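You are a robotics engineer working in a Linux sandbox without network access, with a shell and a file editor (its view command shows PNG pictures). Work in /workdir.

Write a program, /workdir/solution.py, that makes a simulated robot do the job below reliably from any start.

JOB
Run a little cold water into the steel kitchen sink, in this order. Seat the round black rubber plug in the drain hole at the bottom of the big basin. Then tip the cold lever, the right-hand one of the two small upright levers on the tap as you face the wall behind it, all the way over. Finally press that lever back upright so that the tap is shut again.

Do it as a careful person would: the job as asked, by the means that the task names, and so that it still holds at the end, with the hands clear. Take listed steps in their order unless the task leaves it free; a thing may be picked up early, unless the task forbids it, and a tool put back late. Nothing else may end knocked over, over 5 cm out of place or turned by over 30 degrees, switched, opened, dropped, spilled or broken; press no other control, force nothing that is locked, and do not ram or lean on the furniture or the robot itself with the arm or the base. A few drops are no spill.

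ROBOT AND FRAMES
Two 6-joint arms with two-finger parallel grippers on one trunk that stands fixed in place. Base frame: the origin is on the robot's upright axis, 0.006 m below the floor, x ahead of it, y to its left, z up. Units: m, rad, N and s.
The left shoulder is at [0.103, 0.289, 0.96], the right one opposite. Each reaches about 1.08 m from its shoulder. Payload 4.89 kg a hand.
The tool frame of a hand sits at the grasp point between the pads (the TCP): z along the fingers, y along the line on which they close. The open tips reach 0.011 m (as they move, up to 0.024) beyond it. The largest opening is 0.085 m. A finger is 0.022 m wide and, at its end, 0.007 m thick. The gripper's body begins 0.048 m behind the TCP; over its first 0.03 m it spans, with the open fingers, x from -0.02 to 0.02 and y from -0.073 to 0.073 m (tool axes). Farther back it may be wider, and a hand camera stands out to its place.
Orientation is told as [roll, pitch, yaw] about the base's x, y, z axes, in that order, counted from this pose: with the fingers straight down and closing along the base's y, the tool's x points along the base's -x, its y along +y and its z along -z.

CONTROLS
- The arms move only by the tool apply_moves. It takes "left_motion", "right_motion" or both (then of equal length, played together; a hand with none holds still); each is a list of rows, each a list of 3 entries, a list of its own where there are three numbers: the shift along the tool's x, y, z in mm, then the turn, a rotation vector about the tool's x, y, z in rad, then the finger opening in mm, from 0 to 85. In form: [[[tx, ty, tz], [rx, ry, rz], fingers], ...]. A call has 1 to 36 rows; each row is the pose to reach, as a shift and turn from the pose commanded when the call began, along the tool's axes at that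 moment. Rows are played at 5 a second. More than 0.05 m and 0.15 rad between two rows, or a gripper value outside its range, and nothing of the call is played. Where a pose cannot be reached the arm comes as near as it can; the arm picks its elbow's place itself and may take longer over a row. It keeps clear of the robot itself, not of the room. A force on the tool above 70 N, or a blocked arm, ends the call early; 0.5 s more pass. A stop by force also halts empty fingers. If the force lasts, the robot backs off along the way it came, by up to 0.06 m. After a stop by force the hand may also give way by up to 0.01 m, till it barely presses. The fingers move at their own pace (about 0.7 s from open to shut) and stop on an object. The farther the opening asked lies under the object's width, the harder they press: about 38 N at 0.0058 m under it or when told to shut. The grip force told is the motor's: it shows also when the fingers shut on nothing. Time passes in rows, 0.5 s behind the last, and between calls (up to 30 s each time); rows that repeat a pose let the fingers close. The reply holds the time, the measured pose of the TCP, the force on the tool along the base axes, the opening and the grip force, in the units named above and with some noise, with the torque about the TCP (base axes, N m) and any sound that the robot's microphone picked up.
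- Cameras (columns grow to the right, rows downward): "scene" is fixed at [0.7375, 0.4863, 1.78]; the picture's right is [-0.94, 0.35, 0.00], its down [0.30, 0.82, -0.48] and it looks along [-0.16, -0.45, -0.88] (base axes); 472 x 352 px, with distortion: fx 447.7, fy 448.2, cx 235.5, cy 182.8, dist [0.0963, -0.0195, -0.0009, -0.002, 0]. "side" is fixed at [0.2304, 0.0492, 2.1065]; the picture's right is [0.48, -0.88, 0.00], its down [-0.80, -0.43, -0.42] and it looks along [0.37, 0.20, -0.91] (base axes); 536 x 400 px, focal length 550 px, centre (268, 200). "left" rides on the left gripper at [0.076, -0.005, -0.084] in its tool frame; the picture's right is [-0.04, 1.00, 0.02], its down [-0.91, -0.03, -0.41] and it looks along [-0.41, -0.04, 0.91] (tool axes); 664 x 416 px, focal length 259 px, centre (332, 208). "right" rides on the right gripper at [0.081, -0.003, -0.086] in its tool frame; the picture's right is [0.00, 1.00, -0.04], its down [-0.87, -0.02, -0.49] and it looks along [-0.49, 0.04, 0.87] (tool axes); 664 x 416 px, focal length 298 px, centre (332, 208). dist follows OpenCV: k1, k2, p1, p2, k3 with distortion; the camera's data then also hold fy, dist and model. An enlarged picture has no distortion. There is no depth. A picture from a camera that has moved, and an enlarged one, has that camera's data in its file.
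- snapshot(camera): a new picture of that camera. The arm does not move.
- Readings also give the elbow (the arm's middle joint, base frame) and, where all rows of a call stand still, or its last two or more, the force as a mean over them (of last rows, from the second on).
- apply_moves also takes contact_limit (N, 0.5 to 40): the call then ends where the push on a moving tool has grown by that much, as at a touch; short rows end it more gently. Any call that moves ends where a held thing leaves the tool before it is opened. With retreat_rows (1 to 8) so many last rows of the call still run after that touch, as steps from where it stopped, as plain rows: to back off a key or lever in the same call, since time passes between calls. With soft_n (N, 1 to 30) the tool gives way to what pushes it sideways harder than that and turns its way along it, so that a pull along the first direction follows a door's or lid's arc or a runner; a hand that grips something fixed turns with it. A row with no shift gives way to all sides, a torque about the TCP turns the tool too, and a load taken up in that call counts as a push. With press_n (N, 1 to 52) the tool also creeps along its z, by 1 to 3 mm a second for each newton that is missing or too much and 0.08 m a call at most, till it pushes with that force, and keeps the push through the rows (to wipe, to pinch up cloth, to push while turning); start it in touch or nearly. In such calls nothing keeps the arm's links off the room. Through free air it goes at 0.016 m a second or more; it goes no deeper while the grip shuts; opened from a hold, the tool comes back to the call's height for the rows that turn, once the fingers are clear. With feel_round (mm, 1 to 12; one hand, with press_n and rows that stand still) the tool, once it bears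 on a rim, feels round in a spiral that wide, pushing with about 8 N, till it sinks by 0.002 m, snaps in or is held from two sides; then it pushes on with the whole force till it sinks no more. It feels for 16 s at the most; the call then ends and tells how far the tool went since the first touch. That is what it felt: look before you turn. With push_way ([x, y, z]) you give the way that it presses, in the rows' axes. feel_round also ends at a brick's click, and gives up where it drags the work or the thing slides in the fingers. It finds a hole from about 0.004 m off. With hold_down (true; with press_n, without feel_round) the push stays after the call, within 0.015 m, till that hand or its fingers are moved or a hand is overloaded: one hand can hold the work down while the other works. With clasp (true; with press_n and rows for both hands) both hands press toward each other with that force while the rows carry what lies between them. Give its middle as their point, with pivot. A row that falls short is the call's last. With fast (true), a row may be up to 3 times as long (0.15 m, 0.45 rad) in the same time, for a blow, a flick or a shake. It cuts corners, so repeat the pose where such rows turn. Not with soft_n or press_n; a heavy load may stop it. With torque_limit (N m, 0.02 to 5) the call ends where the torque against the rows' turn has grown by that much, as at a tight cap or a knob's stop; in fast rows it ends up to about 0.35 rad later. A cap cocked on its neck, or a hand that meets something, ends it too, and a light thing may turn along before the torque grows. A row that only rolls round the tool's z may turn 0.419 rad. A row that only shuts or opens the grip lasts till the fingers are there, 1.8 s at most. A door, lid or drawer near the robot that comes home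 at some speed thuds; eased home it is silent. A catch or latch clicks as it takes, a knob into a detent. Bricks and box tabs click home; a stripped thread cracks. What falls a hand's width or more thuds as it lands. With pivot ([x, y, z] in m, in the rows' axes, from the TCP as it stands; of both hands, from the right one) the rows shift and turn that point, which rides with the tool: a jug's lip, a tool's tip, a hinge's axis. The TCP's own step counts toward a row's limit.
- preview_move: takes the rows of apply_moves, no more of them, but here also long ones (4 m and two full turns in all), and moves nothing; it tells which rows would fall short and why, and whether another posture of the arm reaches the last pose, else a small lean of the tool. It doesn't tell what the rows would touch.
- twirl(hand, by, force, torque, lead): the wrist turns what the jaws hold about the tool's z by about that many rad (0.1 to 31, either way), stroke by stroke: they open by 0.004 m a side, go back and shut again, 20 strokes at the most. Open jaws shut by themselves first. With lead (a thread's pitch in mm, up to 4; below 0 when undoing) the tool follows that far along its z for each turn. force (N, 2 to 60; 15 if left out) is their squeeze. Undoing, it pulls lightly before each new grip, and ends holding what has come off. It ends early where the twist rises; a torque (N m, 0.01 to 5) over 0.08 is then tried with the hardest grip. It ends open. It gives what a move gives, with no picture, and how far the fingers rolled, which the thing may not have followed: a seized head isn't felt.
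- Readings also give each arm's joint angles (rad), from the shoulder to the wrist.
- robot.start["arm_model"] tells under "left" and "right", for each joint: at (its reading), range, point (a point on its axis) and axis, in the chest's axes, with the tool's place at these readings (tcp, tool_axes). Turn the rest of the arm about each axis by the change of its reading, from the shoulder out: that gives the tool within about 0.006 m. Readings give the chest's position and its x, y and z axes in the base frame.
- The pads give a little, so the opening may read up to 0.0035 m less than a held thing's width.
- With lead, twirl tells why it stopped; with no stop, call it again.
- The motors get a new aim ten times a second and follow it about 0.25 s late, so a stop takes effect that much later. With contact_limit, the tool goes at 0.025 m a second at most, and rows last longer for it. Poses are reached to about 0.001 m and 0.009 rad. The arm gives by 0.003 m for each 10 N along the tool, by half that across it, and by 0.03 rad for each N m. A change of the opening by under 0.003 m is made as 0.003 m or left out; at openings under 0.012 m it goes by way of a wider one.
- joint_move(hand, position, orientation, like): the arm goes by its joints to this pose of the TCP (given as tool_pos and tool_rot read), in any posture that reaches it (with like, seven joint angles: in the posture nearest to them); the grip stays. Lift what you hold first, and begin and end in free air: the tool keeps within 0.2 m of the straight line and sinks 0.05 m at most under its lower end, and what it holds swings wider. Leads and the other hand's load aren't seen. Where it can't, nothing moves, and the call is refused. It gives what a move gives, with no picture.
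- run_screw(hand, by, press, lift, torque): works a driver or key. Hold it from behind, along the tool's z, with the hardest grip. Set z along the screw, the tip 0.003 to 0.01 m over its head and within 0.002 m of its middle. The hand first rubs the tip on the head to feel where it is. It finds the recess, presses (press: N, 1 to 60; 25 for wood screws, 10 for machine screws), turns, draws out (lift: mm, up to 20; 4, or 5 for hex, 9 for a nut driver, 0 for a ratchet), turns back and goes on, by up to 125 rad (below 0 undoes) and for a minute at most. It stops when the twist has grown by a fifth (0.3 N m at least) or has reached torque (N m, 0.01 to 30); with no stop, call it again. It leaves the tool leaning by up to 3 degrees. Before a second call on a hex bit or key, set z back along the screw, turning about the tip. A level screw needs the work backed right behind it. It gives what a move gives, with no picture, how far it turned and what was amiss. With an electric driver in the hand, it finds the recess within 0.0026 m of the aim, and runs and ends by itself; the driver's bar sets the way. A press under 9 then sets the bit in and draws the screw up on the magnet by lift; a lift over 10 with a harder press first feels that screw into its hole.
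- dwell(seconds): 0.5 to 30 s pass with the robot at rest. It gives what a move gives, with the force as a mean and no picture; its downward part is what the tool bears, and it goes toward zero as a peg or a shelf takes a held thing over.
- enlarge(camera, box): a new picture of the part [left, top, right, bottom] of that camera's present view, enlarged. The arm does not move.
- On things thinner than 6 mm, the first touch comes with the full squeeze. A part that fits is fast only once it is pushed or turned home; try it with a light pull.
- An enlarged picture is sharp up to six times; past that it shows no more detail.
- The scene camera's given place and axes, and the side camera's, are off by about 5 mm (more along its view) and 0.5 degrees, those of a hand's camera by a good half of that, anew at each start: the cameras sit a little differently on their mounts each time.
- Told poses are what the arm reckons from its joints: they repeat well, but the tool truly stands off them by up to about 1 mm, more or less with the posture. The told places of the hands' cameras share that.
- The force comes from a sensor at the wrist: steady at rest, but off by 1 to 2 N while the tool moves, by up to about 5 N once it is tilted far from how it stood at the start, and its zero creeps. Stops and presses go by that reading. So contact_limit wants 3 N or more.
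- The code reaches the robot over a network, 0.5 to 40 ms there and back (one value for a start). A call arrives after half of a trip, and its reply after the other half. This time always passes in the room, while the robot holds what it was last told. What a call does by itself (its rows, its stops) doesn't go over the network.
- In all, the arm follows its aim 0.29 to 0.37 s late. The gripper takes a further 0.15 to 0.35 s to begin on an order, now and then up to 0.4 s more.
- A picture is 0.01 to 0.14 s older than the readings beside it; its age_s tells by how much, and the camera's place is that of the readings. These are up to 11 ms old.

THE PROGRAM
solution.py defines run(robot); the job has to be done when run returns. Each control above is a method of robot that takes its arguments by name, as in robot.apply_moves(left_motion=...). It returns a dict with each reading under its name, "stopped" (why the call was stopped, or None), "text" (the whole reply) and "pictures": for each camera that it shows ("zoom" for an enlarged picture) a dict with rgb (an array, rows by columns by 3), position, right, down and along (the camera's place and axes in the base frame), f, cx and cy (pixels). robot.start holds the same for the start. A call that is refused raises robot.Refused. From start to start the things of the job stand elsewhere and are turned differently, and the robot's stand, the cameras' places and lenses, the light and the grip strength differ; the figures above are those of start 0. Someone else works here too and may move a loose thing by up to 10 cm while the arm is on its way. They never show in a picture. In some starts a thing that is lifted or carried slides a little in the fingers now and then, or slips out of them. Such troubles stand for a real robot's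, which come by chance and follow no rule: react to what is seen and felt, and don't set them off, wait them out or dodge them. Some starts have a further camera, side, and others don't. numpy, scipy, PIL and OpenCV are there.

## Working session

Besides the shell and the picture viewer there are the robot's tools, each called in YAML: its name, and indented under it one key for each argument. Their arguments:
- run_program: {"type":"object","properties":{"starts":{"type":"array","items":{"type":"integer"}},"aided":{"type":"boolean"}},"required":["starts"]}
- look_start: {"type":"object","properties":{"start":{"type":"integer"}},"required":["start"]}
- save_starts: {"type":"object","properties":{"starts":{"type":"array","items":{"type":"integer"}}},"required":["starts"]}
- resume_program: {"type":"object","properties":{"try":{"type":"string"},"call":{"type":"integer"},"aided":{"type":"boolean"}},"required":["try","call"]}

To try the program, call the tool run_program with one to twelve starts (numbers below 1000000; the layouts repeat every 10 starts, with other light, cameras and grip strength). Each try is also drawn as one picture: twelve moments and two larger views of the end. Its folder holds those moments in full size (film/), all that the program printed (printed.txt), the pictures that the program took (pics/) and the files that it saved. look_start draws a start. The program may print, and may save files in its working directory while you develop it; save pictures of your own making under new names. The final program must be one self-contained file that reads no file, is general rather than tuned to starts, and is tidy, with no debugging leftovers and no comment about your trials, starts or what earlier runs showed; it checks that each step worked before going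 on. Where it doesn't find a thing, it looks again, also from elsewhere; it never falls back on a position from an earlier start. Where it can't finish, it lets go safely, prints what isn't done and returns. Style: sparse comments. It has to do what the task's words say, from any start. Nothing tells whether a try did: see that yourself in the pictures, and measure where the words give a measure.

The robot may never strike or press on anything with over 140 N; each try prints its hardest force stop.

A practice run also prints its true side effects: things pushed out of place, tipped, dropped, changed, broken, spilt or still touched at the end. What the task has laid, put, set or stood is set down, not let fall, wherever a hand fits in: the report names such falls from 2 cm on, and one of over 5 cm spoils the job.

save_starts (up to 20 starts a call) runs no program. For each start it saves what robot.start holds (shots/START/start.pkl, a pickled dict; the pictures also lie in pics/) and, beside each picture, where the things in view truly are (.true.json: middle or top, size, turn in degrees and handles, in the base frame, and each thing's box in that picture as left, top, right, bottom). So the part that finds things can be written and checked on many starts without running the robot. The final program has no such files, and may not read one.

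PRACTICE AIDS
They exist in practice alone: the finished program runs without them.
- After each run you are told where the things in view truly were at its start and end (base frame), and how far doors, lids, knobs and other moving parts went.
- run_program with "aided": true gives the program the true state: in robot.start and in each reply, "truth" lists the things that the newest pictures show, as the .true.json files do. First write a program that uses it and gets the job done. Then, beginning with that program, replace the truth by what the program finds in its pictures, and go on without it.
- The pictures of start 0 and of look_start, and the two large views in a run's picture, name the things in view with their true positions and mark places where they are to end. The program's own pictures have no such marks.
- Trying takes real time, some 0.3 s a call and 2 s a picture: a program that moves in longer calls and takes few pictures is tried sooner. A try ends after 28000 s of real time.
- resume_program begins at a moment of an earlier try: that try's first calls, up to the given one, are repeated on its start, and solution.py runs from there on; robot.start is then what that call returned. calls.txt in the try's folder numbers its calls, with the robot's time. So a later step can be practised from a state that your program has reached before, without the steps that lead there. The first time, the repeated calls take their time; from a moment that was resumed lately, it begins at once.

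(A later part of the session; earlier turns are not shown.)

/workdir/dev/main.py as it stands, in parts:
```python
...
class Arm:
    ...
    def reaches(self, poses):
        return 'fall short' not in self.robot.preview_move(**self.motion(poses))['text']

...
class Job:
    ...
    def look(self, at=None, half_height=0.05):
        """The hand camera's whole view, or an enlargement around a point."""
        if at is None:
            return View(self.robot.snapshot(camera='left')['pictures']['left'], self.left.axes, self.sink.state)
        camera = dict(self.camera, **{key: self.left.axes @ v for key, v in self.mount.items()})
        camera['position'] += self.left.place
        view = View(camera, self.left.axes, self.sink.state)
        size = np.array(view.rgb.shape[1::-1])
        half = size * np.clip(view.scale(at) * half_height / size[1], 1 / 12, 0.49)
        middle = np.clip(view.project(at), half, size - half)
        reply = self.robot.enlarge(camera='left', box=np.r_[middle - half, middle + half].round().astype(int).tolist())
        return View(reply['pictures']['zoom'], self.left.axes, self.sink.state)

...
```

run_program:
  starts: [20130,21241,22352,23463,24574,25685,26796,27807,28918,29029,30141,31257]

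```text
start 20130: the program ran to its end; ended at 74 s after 52 calls; force stops 0; side effects: none; picture: runs/035_start20130/film.png
truly, at the start (base frame, m): sink plug middle [0.537, 0.289, 0.906], turned 160.0 degrees; kitchen plug hole top [0.631, 0.045, 0.759], turned -85.0 degrees; cold tap lever middle [0.85, 0.185, 0.969], turned to 0.0 degrees (shut 0.0, open 75.0); kitchen tap spout middle [0.811, 0.171, 1.139], turned to 0.0 degrees (shut -35.0, open 20.0); back plate knob middle [0.34, 0.545, 0.871], turned to 0.0 degrees (shut 0.0, open 210.0); hot tap lever middle [0.844, 0.25, 0.969], turned to 0.0 degrees (shut 0.0, open 75.0); front plate knob middle [0.333, 0.623, 0.872], turned to 0.0 degrees (shut 0.0, open 210.0); dish brush middle [0.889, -0.098, 1.04], turned -86.0 degrees
truly, at the end (base frame, m): sink plug middle [0.631, 0.045, 0.771], turned 160.0 degrees; kitchen plug hole top [0.631, 0.045, 0.759], turned -85.0 degrees; cold tap lever middle [0.85, 0.185, 0.969], turned to -0.0 degrees (shut 0.0, open 75.0); kitchen tap spout middle [0.811, 0.171, 1.139], turned to 0.0 degrees (shut -35.0, open 20.0); hot tap lever middle [0.844, 0.25, 0.969], turned to 0.0 degrees (shut 0.0, open 75.0); sponge middle [0.905, 0.012, 0.936]; dish brush middle [0.889, -0.098, 1.04], turned -86.0 degrees; dish cloth middle [0.922, 0.215, 0.922], its own corners [[0.843, 0.292, 0.915], [0.873, 0.121, 0.912], [0.981, 0.132, 0.93], [0.963, 0.311, 0.93]], 55% lying open
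truly, parts that move: cold tap lever turns from 0 (shut) to 75 (open) degrees: 0 at the start, 0 to 75 on the way, -0 at the end; kitchen tap spout turns from -35 (shut) to 20 (open) degrees: 0 at the start, 0 to 0 on the way, 0 at the end; back plate knob turns from 0 (shut) to 210 (open) degrees: 0 at the start, 0 to 0 on the way, 0 at the end; hot tap lever turns from 0 (shut) to 75 (open) degrees: 0 at the start, 0 to 0 on the way, 0 at the end; front plate knob turns from 0 (shut) to 210 (open) degrees: 0 at the start, 0 to 0 on the way, 0 at the end; sink cupboard door turns from 0 (shut) to 105 (open) degrees: 0 at the start, 0 to 0 on the way, 0 at the end

start 21241: the program ran to its end; ended at 73 s after 52 calls; force stops 0; side effects: none; picture: runs/035_start21241/film.png
truly, at the start (base frame, m): sink plug middle [0.544, 0.231, 0.9], turned -80.0 degrees; kitchen plug hole top [0.581, -0.039, 0.753], turned -97.0 degrees; cold tap lever middle [0.823, 0.053, 0.963], turned to 0.0 degrees (shut 0.0, open 75.0); kitchen tap spout middle [0.782, 0.048, 1.133], turned to 0.0 degrees (shut -35.0, open 20.0)
truly, at the end (base frame, m): sink plug middle [0.581, -0.04, 0.765], turned -80.0 degrees; kitchen plug hole top [0.581, -0.039, 0.753], turned -97.0 degrees; cold tap lever middle [0.823, 0.053, 0.963], turned to -0.0 degrees (shut 0.0, open 75.0); kitchen tap spout middle [0.782, 0.048, 1.133], turned to -0.0 degrees (shut -35.0, open 20.0); hot tap lever middle [0.83, 0.118, 0.963], turned to 0.0 degrees (shut 0.0, open 75.0); sponge middle [0.842, -0.127, 0.93]; dish cloth middle [0.9, 0.068, 0.917], its own corners [[0.838, 0.16, 0.909], [0.832, -0.014, 0.907], [0.941, -0.025, 0.924], [0.959, 0.154, 0.925]], 55% lying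 open; dish brush middle [0.845, -0.241, 1.035], turned -65.0 degrees
truly, parts that move: cold tap lever turns from 0 (shut) to 75 (open) degrees: 0 at the start, 0 to 75 on the way, -0 at the end; kitchen tap spout turns from -35 (shut) to 20 (open) degrees: 0 at the start, 0 to 0 on the way, -0 at the end; hot tap lever turns from 0 (shut) to 75 (open) degrees: 0 at the start, 0 to 0 on the way, 0 at the end; sink cupboard door turns from 0 (shut) to 105 (open) degrees: 0 at the start, 0 to 0 on the way, 0 at the end

start 22352: the program ran to its end; ended at 90 s after 67 calls; force stops 0; side effects: none; picture: runs/035_start22352/film.png
truly, at the start (base frame, m): sink plug middle [0.619, 0.095, 0.906], turned -164.0 degrees; kitchen plug hole top [0.665, -0.166, 0.759], turned -96.0 degrees; cold tap lever middle [0.906, -0.069, 0.969], turned to 0.0 degrees (shut 0.0, open 75.0); back plate knob middle [0.471, 0.378, 0.871], turned to 0.0 degrees (shut 0.0, open 210.0); kitchen tap spout middle [0.865, -0.076, 1.139], turned to 0.0 degrees (shut -35.0, open 20.0); front plate knob middle [0.479, 0.457, 0.872], turned to 0.0 degrees (shut 0.0, open 210.0)
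truly, at the end (base frame, m): sink plug middle [0.665, -0.166, 0.771], turned -161.0 degrees; kitchen plug hole top [0.665, -0.166, 0.759], turned -96.0 degrees; cold tap lever middle [0.906, -0.069, 0.969], turned to -0.0 degrees (shut 0.0, open 75.0); kitchen tap spout middle [0.865, -0.076, 1.139], turned to 0.0 degrees (shut -35.0, open 20.0); hot tap lever middle [0.912, -0.005, 0.969], turned to 0.0 degrees (shut 0.0, open 75.0); sponge middle [0.928, -0.25, 0.936]; dish cloth middle [0.982, -0.053, 0.922], its own corners [[0.919, 0.038, 0.915], [0.916, -0.137, 0.912], [1.025, -0.146, 0.93], [1.04, 0.034, 0.93]], 55% lying open; dish brush middle [0.93, -0.364, 1.04], turned -71.0 degrees
truly, parts that move: cold tap lever turns from 0 (shut) to 75 (open) degrees: 0 at the start, 0 to 75 on the way, -0 at the end; back plate knob turns from 0 (shut) to 210 (open) degrees: 0 at the start, 0 to 0 on the way, 0 at the end; kitchen tap spout turns from -35 (shut) to 20 (open) degrees: 0 at the start, 0 to 0 on the way, 0 at the end; front plate knob turns from 0 (shut) to 210 (open) degrees: 0 at the start, 0 to 0 on the way, 0 at the end; hot tap lever turns from 0 (shut) to 75 (open) degrees: 0 at the start, 0 to 0 on the way, 0 at the end; sink cupboard door turns from 0 (shut) to 105 (open) degrees: 0 at the start, 0 to 0 on the way, 0 at the end

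start 23463: the program ran to its end; ended at 74 s after 52 calls; force stops 0; side effects: none; picture: runs/035_start23463/film.png
truly, at the start (base frame, m): sink plug middle [0.668, 0.182, 0.905], turned -94.0 degrees; kitchen plug hole top [0.585, -0.072, 0.758], turned -94.0 degrees; cold tap lever middle [0.823, 0.032, 0.968], turned to 0.0 degrees (shut 0.0, open 75.0); dish brush middle [0.779, -0.227, 1.039], turned -81.0 degrees; kitchen tap spout middle [0.782, 0.024, 1.138], turned to 0.0 degrees (shut -35.0, open 20.0); back plate knob middle [0.376, 0.467, 0.87], turned to 0.0 degrees (shut 0.0, open 210.0); front plate knob middle [0.381, 0.546, 0.871], turned to 0.0 degrees (shut 0.0, open 210.0)
truly, at the end (base frame, m): sink plug middle [0.586, -0.072, 0.77], turned -95.0 degrees; kitchen plug hole top [0.585, -0.072, 0.758], turned -94.0 degrees; cold tap lever middle [0.823, 0.032, 0.968], turned to 0.0 degrees (shut 0.0, open 75.0); kitchen tap spout middle [0.782, 0.024, 1.138], turned to 0.0 degrees (shut -35.0, open 20.0); hot tap lever middle [0.827, 0.097, 0.968], turned to 0.0 degrees (shut 0.0, open 75.0); dish brush middle [0.779, -0.227, 1.039], turned -81.0 degrees; sponge middle [0.85, -0.148, 0.935]; dish cloth middle [0.899, 0.05, 0.921], its own corners [[0.833, 0.139, 0.914], [0.836, -0.035, 0.911], [0.944, -0.041, 0.929], [0.955, 0.139, 0.929]], 55% lying open
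truly, parts that move: cold tap lever turns from 0 (shut) to 75 (open) degrees: 0 at the start, 0 to 75 on the way, 0 at the end; kitchen tap spout turns from -35 (shut) to 20 (open) degrees: 0 at the start, 0 to 0 on the way, 0 at the end; back plate knob turns from 0 (shut) to 210 (open) degrees: 0 at the start, 0 to 0 on the way, 0 at the end; front plate knob turns from 0 (shut) to 210 (open) degrees: 0 at the start, 0 to 0 on the way, 0 at the end; hot tap lever turns from 0 (shut) to 75 (open) degrees: 0 at the start, 0 to 0 on the way, 0 at the end; sink cupboard door turns from 0 (shut) to 105 (open) degrees: 0 at the start, 0 to 0 on the way, 0 at the end

start 24574: the program ran to its end; ended at 73 s after 52 calls; force stops 0; side effects: none; picture: runs/035_start24574/film.png
truly, at the start (base frame, m): sink plug middle [0.684, 0.148, 0.888], turned 54.0 degrees; kitchen plug hole top [0.6, -0.107, 0.741], turned -94.0 degrees; cold tap lever middle [0.838, -0.003, 0.951], turned to 0.0 degrees (shut 0.0, open 75.0); kitchen tap spout middle [0.798, -0.011, 1.121], turned to 0.0 degrees (shut -35.0, open 20.0); hot tap lever middle [0.843, 0.062, 0.951], turned to 0.0 degrees (shut 0.0, open 75.0); dish brush middle [0.802, -0.284, 1.023], turned -133.0 degrees
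truly, at the end (base frame, m): sink plug middle [0.601, -0.106, 0.754], turned 54.0 degrees; kitchen plug hole top [0.6, -0.107, 0.741], turned -94.0 degrees; cold tap lever middle [0.838, -0.003, 0.951], turned to -0.0 degrees (shut 0.0, open 75.0); kitchen tap spout middle [0.798, -0.011, 1.121], turned to 0.0 degrees (shut -35.0, open 20.0); hot tap lever middle [0.843, 0.062, 0.951], turned to 0.0 degrees (shut 0.0, open 75.0); microwave door middle [0.564, -0.578, 1.294], turned to 0.0 degrees (shut 0.0, open 96.0); dish brush middle [0.802, -0.284, 1.023], turned -133.0 degrees; sponge middle [0.865, -0.183, 0.918]; dish cloth middle [0.915, 0.015, 0.905], its own corners [[0.849, 0.104, 0.897], [0.851, -0.07, 0.895], [0.959, -0.077, 0.912], [0.97, 0.103, 0.913]], 55% lying open
truly, parts that move: cold tap lever turns from 0 (shut) to 75 (open) degrees: 0 at the start, 0 to 75 on the way, -0 at the end; kitchen tap spout turns from -35 (shut) to 20 (open) degrees: 0 at the start, 0 to 0 on the way, 0 at the end; hot tap lever turns from 0 (shut) to 75 (open) degrees: 0 at the start, 0 to 0 on the way, 0 at the end; microwave door turns from 0 (shut) to 96 (open) degrees: 0 at the start, 0 to 0 on the way, 0 at the end; sink cupboard door turns from 0 (shut) to 105 (open) degrees: 0 at the start, 0 to 0 on the way, 0 at the end

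start 25685: the program ran to its end; ended at 74 s after 52 calls; force stops 0; side effects: none; picture: runs/035_start25685/film.png
truly, at the start (base frame, m): sink plug middle [0.704, 0.167, 0.903], turned 94.0 degrees; kitchen plug hole top [0.614, -0.088, 0.756], turned -90.0 degrees; cold tap lever middle [0.844, 0.03, 0.966], turned to 0.0 degrees (shut 0.0, open 75.0); kitchen tap spout middle [0.804, 0.02, 1.136], turned to 0.0 degrees (shut -35.0, open 20.0); dish brush middle [0.86, -0.261, 1.037], turned -93.0 degrees; back plate knob middle [0.371, 0.436, 0.868], turned to 0.0 degrees (shut 0.0, open 210.0); hot tap lever middle [0.845, 0.095, 0.966], turned to 0.0 degrees (shut 0.0, open 75.0); sponge middle [0.883, -0.147, 0.933]
truly, at the end (base frame, m): sink plug middle [0.615, -0.088, 0.768], turned 94.0 degrees; kitchen plug hole top [0.614, -0.088, 0.756], turned -90.0 degrees; cold tap lever middle [0.844, 0.03, 0.966], turned to -0.0 degrees (shut 0.0, open 75.0); kitchen tap spout middle [0.804, 0.02, 1.136], turned to 0.0 degrees (shut -35.0, open 20.0); hot tap lever middle [0.845, 0.095, 0.966], turned to 0.0 degrees (shut 0.0, open 75.0); sponge middle [0.883, -0.147, 0.933]; dish cloth middle [0.919, 0.054, 0.919], its own corners [[0.847, 0.138, 0.912], [0.861, -0.036, 0.909], [0.97, -0.035, 0.926], [0.969, 0.145, 0.927]], 55% lying open; dish brush middle [0.86, -0.261, 1.037], turned -93.0 degrees
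truly, parts that move: cold tap lever turns from 0 (shut) to 75 (open) degrees: 0 at the start, 0 to 75 on the way, -0 at the end; kitchen tap spout turns from -35 (shut) to 20 (open) degrees: 0 at the start, 0 to 0 on the way, 0 at the end; back plate knob turns from 0 (shut) to 210 (open) degrees: 0 at the start, 0 to 0 on the way, 0 at the end; hot tap lever turns from 0 (shut) to 75 (open) degrees: 0 at the start, 0 to 0 on the way, 0 at the end; sink cupboard door turns from 0 (shut) to 105 (open) degrees: 0 at the start, 0 to 0 on the way, 0 at the end

start 26796: the program ran to its end; ended at 74 s after 52 calls; force stops 0; side effects: none; picture: runs/035_start26796/film.png
truly, at the start (base frame, m): sink plug middle [0.676, 0.481, 0.908], turned 167.0 degrees; kitchen plug hole top [0.659, 0.216, 0.76], turned -83.0 degrees; cold tap lever middle [0.873, 0.362, 0.97], turned to 0.0 degrees (shut 0.0, open 75.0); back plate knob middle [0.353, 0.706, 0.873], turned to 0.0 degrees (shut 0.0, open 210.0); kitchen tap spout middle [0.835, 0.348, 1.14], turned to 0.0 degrees (shut -35.0, open 20.0); front plate knob middle [0.343, 0.785, 0.874], turned to 0.0 degrees (shut 0.0, open 210.0)
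truly, at the end (base frame, m): sink plug middle [0.661, 0.216, 0.773], turned 167.0 degrees; kitchen plug hole top [0.659, 0.216, 0.76], turned -83.0 degrees; cold tap lever middle [0.873, 0.362, 0.97], turned to -0.0 degrees (shut 0.0, open 75.0); kitchen tap spout middle [0.835, 0.348, 1.14], turned to 0.0 degrees (shut -35.0, open 20.0); hot tap lever middle [0.865, 0.427, 0.97], turned to 0.0 degrees (shut 0.0, open 75.0); microwave door middle [0.713, -0.254, 1.313], turned to 0.0 degrees (shut 0.0, open 96.0); sponge middle [0.934, 0.191, 0.938]; dish cloth middle [0.945, 0.395, 0.924], its own corners [[0.863, 0.47, 0.916], [0.898, 0.299, 0.914], [1.006, 0.313, 0.931], [0.983, 0.492, 0.932]], 55% lying open; dish brush middle [0.994, 0.115, 1.042], turned -95.0 degrees
truly, parts that move: cold tap lever turns from 0 (shut) to 75 (open) degrees: 0 at the start, 0 to 75 on the way, -0 at the end; back plate knob turns from 0 (shut) to 210 (open) degrees: 0 at the start, 0 to 0 on the way, 0 at the end; kitchen tap spout turns from -35 (shut) to 20 (open) degrees: 0 at the start, 0 to 0 on the way, 0 at the end; front plate knob turns from 0 (shut) to 210 (open) degrees: 0 at the start, 0 to 0 on the way, 0 at the end; microwave door turns from 0 (shut) to 96 (open) degrees: 0 at the start, 0 to 0 on the way, 0 at the end; hot tap lever turns from 0 (shut) to 75 (open) degrees: 0 at the start, 0 to 0 on the way, 0 at the end; sink cupboard door turns from 0 (shut) to 105 (open) degrees: 0 at the start, 0 to 0 on the way, 0 at the end

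start 27807: the program ran to its end; ended at 73 s after 52 calls; force stops 0; side effects: none; picture: runs/035_start27807/film.png
truly, at the start (base frame, m): sink plug middle [0.917, 0.54, 0.898], turned -83.0 degrees; kitchen plug hole top [0.857, 0.28, 0.751], turned -92.0 degrees; cold tap lever middle [1.091, 0.391, 0.961], turned to 0.0 degrees (shut 0.0, open 75.0); microwave door middle [0.837, -0.193, 1.304], turned to 0.0 degrees (shut 0.0, open 96.0)
truly, at the end (base frame, m): sink plug middle [0.858, 0.28, 0.763], turned -83.0 degrees; kitchen plug hole top [0.857, 0.28, 0.751], turned -92.0 degrees; cold tap lever middle [1.091, 0.391, 0.961], turned to -0.0 degrees (shut 0.0, open 75.0); kitchen tap spout middle [1.051, 0.383, 1.131], turned to 0.0 degrees (shut -35.0, open 20.0); hot tap lever middle [1.094, 0.456, 0.961], turned to 0.0 degrees (shut 0.0, open 75.0); sponge middle [1.124, 0.212, 0.928]; dish brush middle [1.1, 0.107, 1.032], turned -86.0 degrees; dish cloth middle [1.167, 0.412, 0.914], its own corners [[1.098, 0.499, 0.907], [1.106, 0.325, 0.904], [1.215, 0.322, 0.922], [1.22, 0.502, 0.923]], 55% lying open; microwave door middle [0.837, -0.193, 1.304], turned to 0.0 degrees (shut 0.0, open 96.0)
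truly, parts that move: cold tap lever turns from 0 (shut) to 75 (open) degrees: 0 at the start, 0 to 75 on the way, -0 at the end; microwave door turns from 0 (shut) to 96 (open) degrees: 0 at the start, 0 to 0 on the way, 0 at the end; kitchen tap spout turns from -35 (shut) to 20 (open) degrees: 0 at the start, 0 to 0 on the way, 0 at the end; hot tap lever turns from 0 (shut) to 75 (open) degrees: 0 at the start, 0 to 0 on the way, 0 at the end; sink cupboard door turns from 0 (shut) to 105 (open) degrees: 0 at the start, 0 to 0 on the way, 0 at the end; back plate knob turns from 0 (shut) to 210 (open) degrees: 0 at the start, 0 to 0 on the way, 0 at the end

start 28918: the program ran to its end; ended at 73 s after 52 calls; force stops 0; side effects: none; picture: runs/035_start28918/film.png
truly, at the start (base frame, m): sink plug middle [0.785, 0.111, 0.906], turned -73.0 degrees; kitchen plug hole top [0.75, -0.134, 0.759], turned -97.0 degrees; cold tap lever middle [0.992, -0.042, 0.969], turned to 0.0 degrees (shut 0.0, open 75.0); back plate knob middle [0.569, 0.416, 0.871], turned to 0.0 degrees (shut 0.0, open 210.0); front plate knob middle [0.578, 0.494, 0.872], turned to 0.0 degrees (shut 0.0, open 210.0)
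truly, at the end (base frame, m): sink plug middle [0.751, -0.135, 0.771], turned -74.0 degrees; kitchen plug hole top [0.75, -0.134, 0.759], turned -97.0 degrees; cold tap lever middle [0.992, -0.042, 0.969], turned to -0.0 degrees (shut 0.0, open 75.0); kitchen tap spout middle [0.952, -0.047, 1.139], turned to 0.0 degrees (shut -35.0, open 20.0); hot tap lever middle [1.0, 0.022, 0.969], turned to 0.0 degrees (shut 0.0, open 75.0); sponge middle [1.011, -0.223, 0.936]; dish cloth middle [1.07, -0.028, 0.922], its own corners [[1.008, 0.065, 0.915], [1.002, -0.11, 0.912], [1.11, -0.121, 0.93], [1.13, 0.058, 0.931]], 55% lying open; dish brush middle [1.019, -0.329, 1.04], turned -98.0 degrees
truly, parts that move: cold tap lever turns from 0 (shut) to 75 (open) degrees: 0 at the start, 0 to 75 on the way, -0 at the end; back plate knob turns from 0 (shut) to 210 (open) degrees: 0 at the start, 0 to 0 on the way, 0 at the end; front plate knob turns from 0 (shut) to 210 (open) degrees: 0 at the start, 0 to 0 on the way, 0 at the end; kitchen tap spout turns from -35 (shut) to 20 (open) degrees: 0 at the start, 0 to 0 on the way, 0 at the end; hot tap lever turns from 0 (shut) to 75 (open) degrees: 0 at the start, 0 to 0 on the way, 0 at the end; sink cupboard door turns from 0 (shut) to 105 (open) degrees: 0 at the start, 0 to 0 on the way, 0 at the end

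start 29029: the program ran to its end; ended at 74 s after 52 calls; force stops 0; side effects: none; picture: runs/035_start29029/film.png
truly, at the start (base frame, m): sink plug middle [0.595, 0.127, 0.892], turned -81.0 degrees; kitchen plug hole top [0.661, -0.14, 0.744], turned -93.0 degrees; cold tap lever middle [0.895, -0.03, 0.955], turned to 0.0 degrees (shut 0.0, open 75.0); dish brush middle [0.898, -0.319, 1.026], turned -97.0 degrees; back plate knob middle [0.438, 0.394, 0.857], turned to 0.0 degrees (shut 0.0, open 210.0); kitchen tap spout middle [0.855, -0.038, 1.125], turned to 0.0 degrees (shut -35.0, open 20.0)
truly, at the end (base frame, m): sink plug middle [0.661, -0.14, 0.757], turned -78.0 degrees; kitchen plug hole top [0.661, -0.14, 0.744], turned -93.0 degrees; cold tap lever middle [0.895, -0.03, 0.955], turned to -0.0 degrees (shut 0.0, open 75.0); kitchen tap spout middle [0.855, -0.038, 1.125], turned to 0.0 degrees (shut -35.0, open 20.0); hot tap lever middle [0.898, 0.035, 0.955], turned to 0.0 degrees (shut 0.0, open 75.0); sponge middle [0.927, -0.209, 0.922]; dish cloth middle [0.971, -0.01, 0.908], its own corners [[0.903, 0.078, 0.901], [0.91, -0.097, 0.898], [1.019, -0.1, 0.915], [1.025, 0.08, 0.916]], 55% lying open; dish brush middle [0.898, -0.319, 1.026], turned -97.0 degrees
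truly, parts that move: cold tap lever turns from 0 (shut) to 75 (open) degrees: 0 at the start, 0 to 75 on the way, -0 at the end; back plate knob turns from 0 (shut) to 210 (open) degrees: 0 at the start, 0 to 0 on the way, 0 at the end; kitchen tap spout turns from -35 (shut) to 20 (open) degrees: 0 at the start, 0 to 0 on the way, 0 at the end; hot tap lever turns from 0 (shut) to 75 (open) degrees: 0 at the start, 0 to 0 on the way, 0 at the end; sink cupboard door turns from 0 (shut) to 105 (open) degrees: 0 at the start, 0 to 0 on the way, 0 at the end; front plate knob turns from 0 (shut) to 210 (open) degrees: 0 at the start, 0 to 0 on the way, 0 at the end

start 30141: the program ran to its end; ended at 75 s after 58 calls; force stops 0; side effects: none; picture: runs/035_start30141/film.png
truly, at the start (base frame, m): sink plug middle [0.588, 0.175, 0.9], turned -80.0 degrees; kitchen plug hole top [0.625, -0.095, 0.753], turned -97.0 degrees; cold tap lever middle [0.867, -0.002, 0.963], turned to 0.0 degrees (shut 0.0, open 75.0); kitchen tap spout middle [0.826, -0.007, 1.133], turned to 0.0 degrees (shut -35.0, open 20.0); hot tap lever middle [0.874, 0.063, 0.963], turned to 0.0 degrees (shut 0.0, open 75.0)
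truly, at the end (base frame, m): sink plug middle [0.624, -0.095, 0.765], turned -76.0 degrees; kitchen plug hole top [0.625, -0.095, 0.753], turned -97.0 degrees; cold tap lever middle [0.867, -0.002, 0.963], turned to -0.0 degrees (shut 0.0, open 75.0); kitchen tap spout middle [0.826, -0.007, 1.133], turned to 0.0 degrees (shut -35.0, open 20.0); hot tap lever middle [0.874, 0.063, 0.963], turned to 0.0 degrees (shut 0.0, open 75.0); microwave door middle [0.568, -0.565, 1.306], turned to 0.0 degrees (shut 0.0, open 96.0); sponge middle [0.886, -0.182, 0.93]; dish cloth middle [0.944, 0.013, 0.916], its own corners [[0.882, 0.105, 0.909], [0.876, -0.069, 0.906], [0.985, -0.08, 0.924], [1.003, 0.099, 0.924]], 55% lying open; dish brush middle [0.889, -0.296, 1.034], turned -65.0 degrees
truly, parts that move: cold tap lever turns from 0 (shut) to 75 (open) degrees: 0 at the start, 0 to 75 on the way, -0 at the end; kitchen tap spout turns from -35 (shut) to 20 (open) degrees: 0 at the start, 0 to 0 on the way, 0 at the end; hot tap lever turns from 0 (shut) to 75 (open) degrees: 0 at the start, 0 to 0 on the way, 0 at the end; sink cupboard door turns from 0 (shut) to 105 (open) degrees: 0 at the start, 0 to 0 on the way, 0 at the end; microwave door turns from 0 (shut) to 96 (open) degrees: 0 at the start, 0 to 0 on the way, 0 at the end

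start 31257: the program ran to its end; ended at 74 s after 52 calls; force stops 0; side effects: none; picture: runs/035_start31257/film.png
truly, at the start (base frame, m): sink plug middle [0.917, 0.54, 0.896], turned -83.0 degrees; kitchen plug hole top [0.857, 0.28, 0.748], turned -92.0 degrees; cold tap lever middle [1.091, 0.391, 0.959], turned to 0.0 degrees (shut 0.0, open 75.0); microwave door middle [0.837, -0.193, 1.301], turned to 0.0 degrees (shut 0.0, open 96.0)
truly, at the end (base frame, m): sink plug middle [0.858, 0.28, 0.761], turned -83.0 degrees; kitchen plug hole top [0.857, 0.28, 0.748], turned -92.0 degrees; cold tap lever middle [1.091, 0.391, 0.959], turned to -0.0 degrees (shut 0.0, open 75.0); kitchen tap spout middle [1.051, 0.382, 1.128], turned to 0.0 degrees (shut -35.0, open 20.0); hot tap lever middle [1.094, 0.456, 0.959], turned to 0.0 degrees (shut 0.0, open 75.0); sponge middle [1.124, 0.212, 0.926]; dish brush middle [1.1, 0.107, 1.03], turned -86.0 degrees; dish cloth middle [1.167, 0.412, 0.912], its own corners [[1.098, 0.499, 0.904], [1.106, 0.325, 0.902], [1.215, 0.322, 0.919], [1.22, 0.502, 0.92]], 55% lying open; microwave door middle [0.837, -0.193, 1.301], turned to 0.0 degrees (shut 0.0, open 96.0)
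truly, parts that move: cold tap lever turns from 0 (shut) to 75 (open) degrees: 0 at the start, 0 to 75 on the way, -0 at the end; microwave door turns from 0 (shut) to 96 (open) degrees: 0 at the start, 0 to 0 on the way, 0 at the end; kitchen tap spout turns from -35 (shut) to 20 (open) degrees: 0 at the start, 0 to 0 on the way, 0 at the end; hot tap lever turns from 0 (shut) to 75 (open) degrees: 0 at the start, 0 to 0 on the way, 0 at the end; sink cupboard door turns from 0 (shut) to 105 (open) degrees: 0 at the start, 0 to 0 on the way, 0 at the end; back plate knob turns from 0 (shut) to 210 (open) degrees: 0 at the start, 0 to 0 on the way, 0 at the end
```

```bash
cd /workdir && for s in 22352 30141; do echo $s; sed -n 28,48p runs/035_start$s/calls.txt | sed 's/apply_moves/M/;s/preview_move/p/;s/enlarge/Z/;s/snapshot/S/;s/ s / /' | tr '\n' ';'; echo; done; cat runs/035_*/printed.txt; cmp solution.py dev/main.py && echo same; python - <<'E'
import cv2,numpy as np,glob
rows=[]
for s in (22352,30141):
    F=[f for f in sorted(glob.glob(f'runs/035_start{s}/pics/*.png')) if '/000' not in f];F=F[8:-3]+F[-1:]
    ims=[]
    for l in F[:10]:
        im=cv2.resize(cv2.imread(l)[::-1,::-1].copy(),None,fx=.38,fy=.38,interpolation=cv2.INTER_AREA)
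        im=(255*(im/255.)**.7).astype(np.uint8)
        cv2.putText(im,f'{s} '+l[-12:-4],(3,14),0,.45,(0,255,255));ims.append(im)
    while len(ims)%5: ims.append(0*ims[0])
    rows+=[np.hstack(ims[i:i+5]) for i in range(0,len(ims),5)]
cv2.imwrite('dev/s.png',np.vstack(rows))
E
```

```text
22352
28 25.4 p;29 26.5 M;30 26.5 Z;31 29.6 M;32 31.1 M;33 32.6 M;34 34.9 M;35 34.9 p;36 37.1 M;37 37.1 S;38 37.5 Z;39 37.7 p;40 37.7 p;41 39.4 M;42 39.4 Z;43 39.6 p;44 40.7 M;45 40.7 Z;46 44.0 M;47 45.3 M;48 49.6 M;
30141
28 23.7 p;29 24.7 M;30 24.8 Z;31 25.0 p;32 25.8 M;33 25.9 Z;34 26.1 p;35 26.9 M;36 26.9 Z;37 30.0 M;38 31.4 M;39 35.7 M;40 40.7 M;41 41.6 M;42 43.3 M;43 44.3 M;44 44.4 Z;45 49.5 M;46 50.7 M;47 50.8 Z;48 51.7 M;
same
```

View /workdir/dev/s.png

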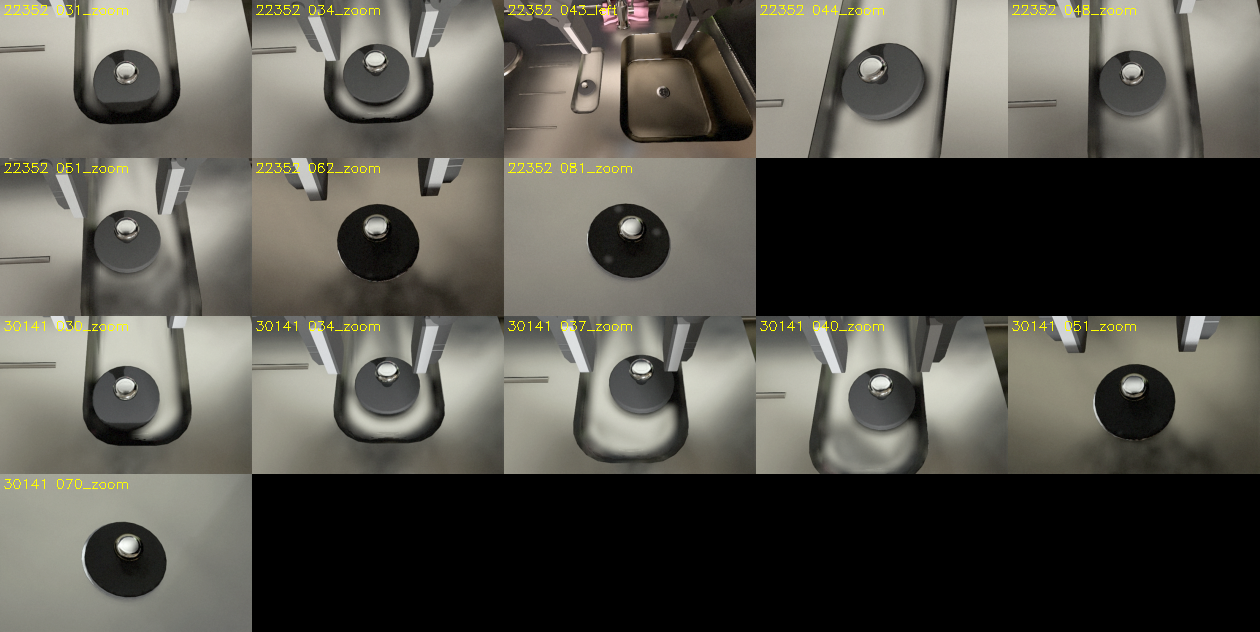

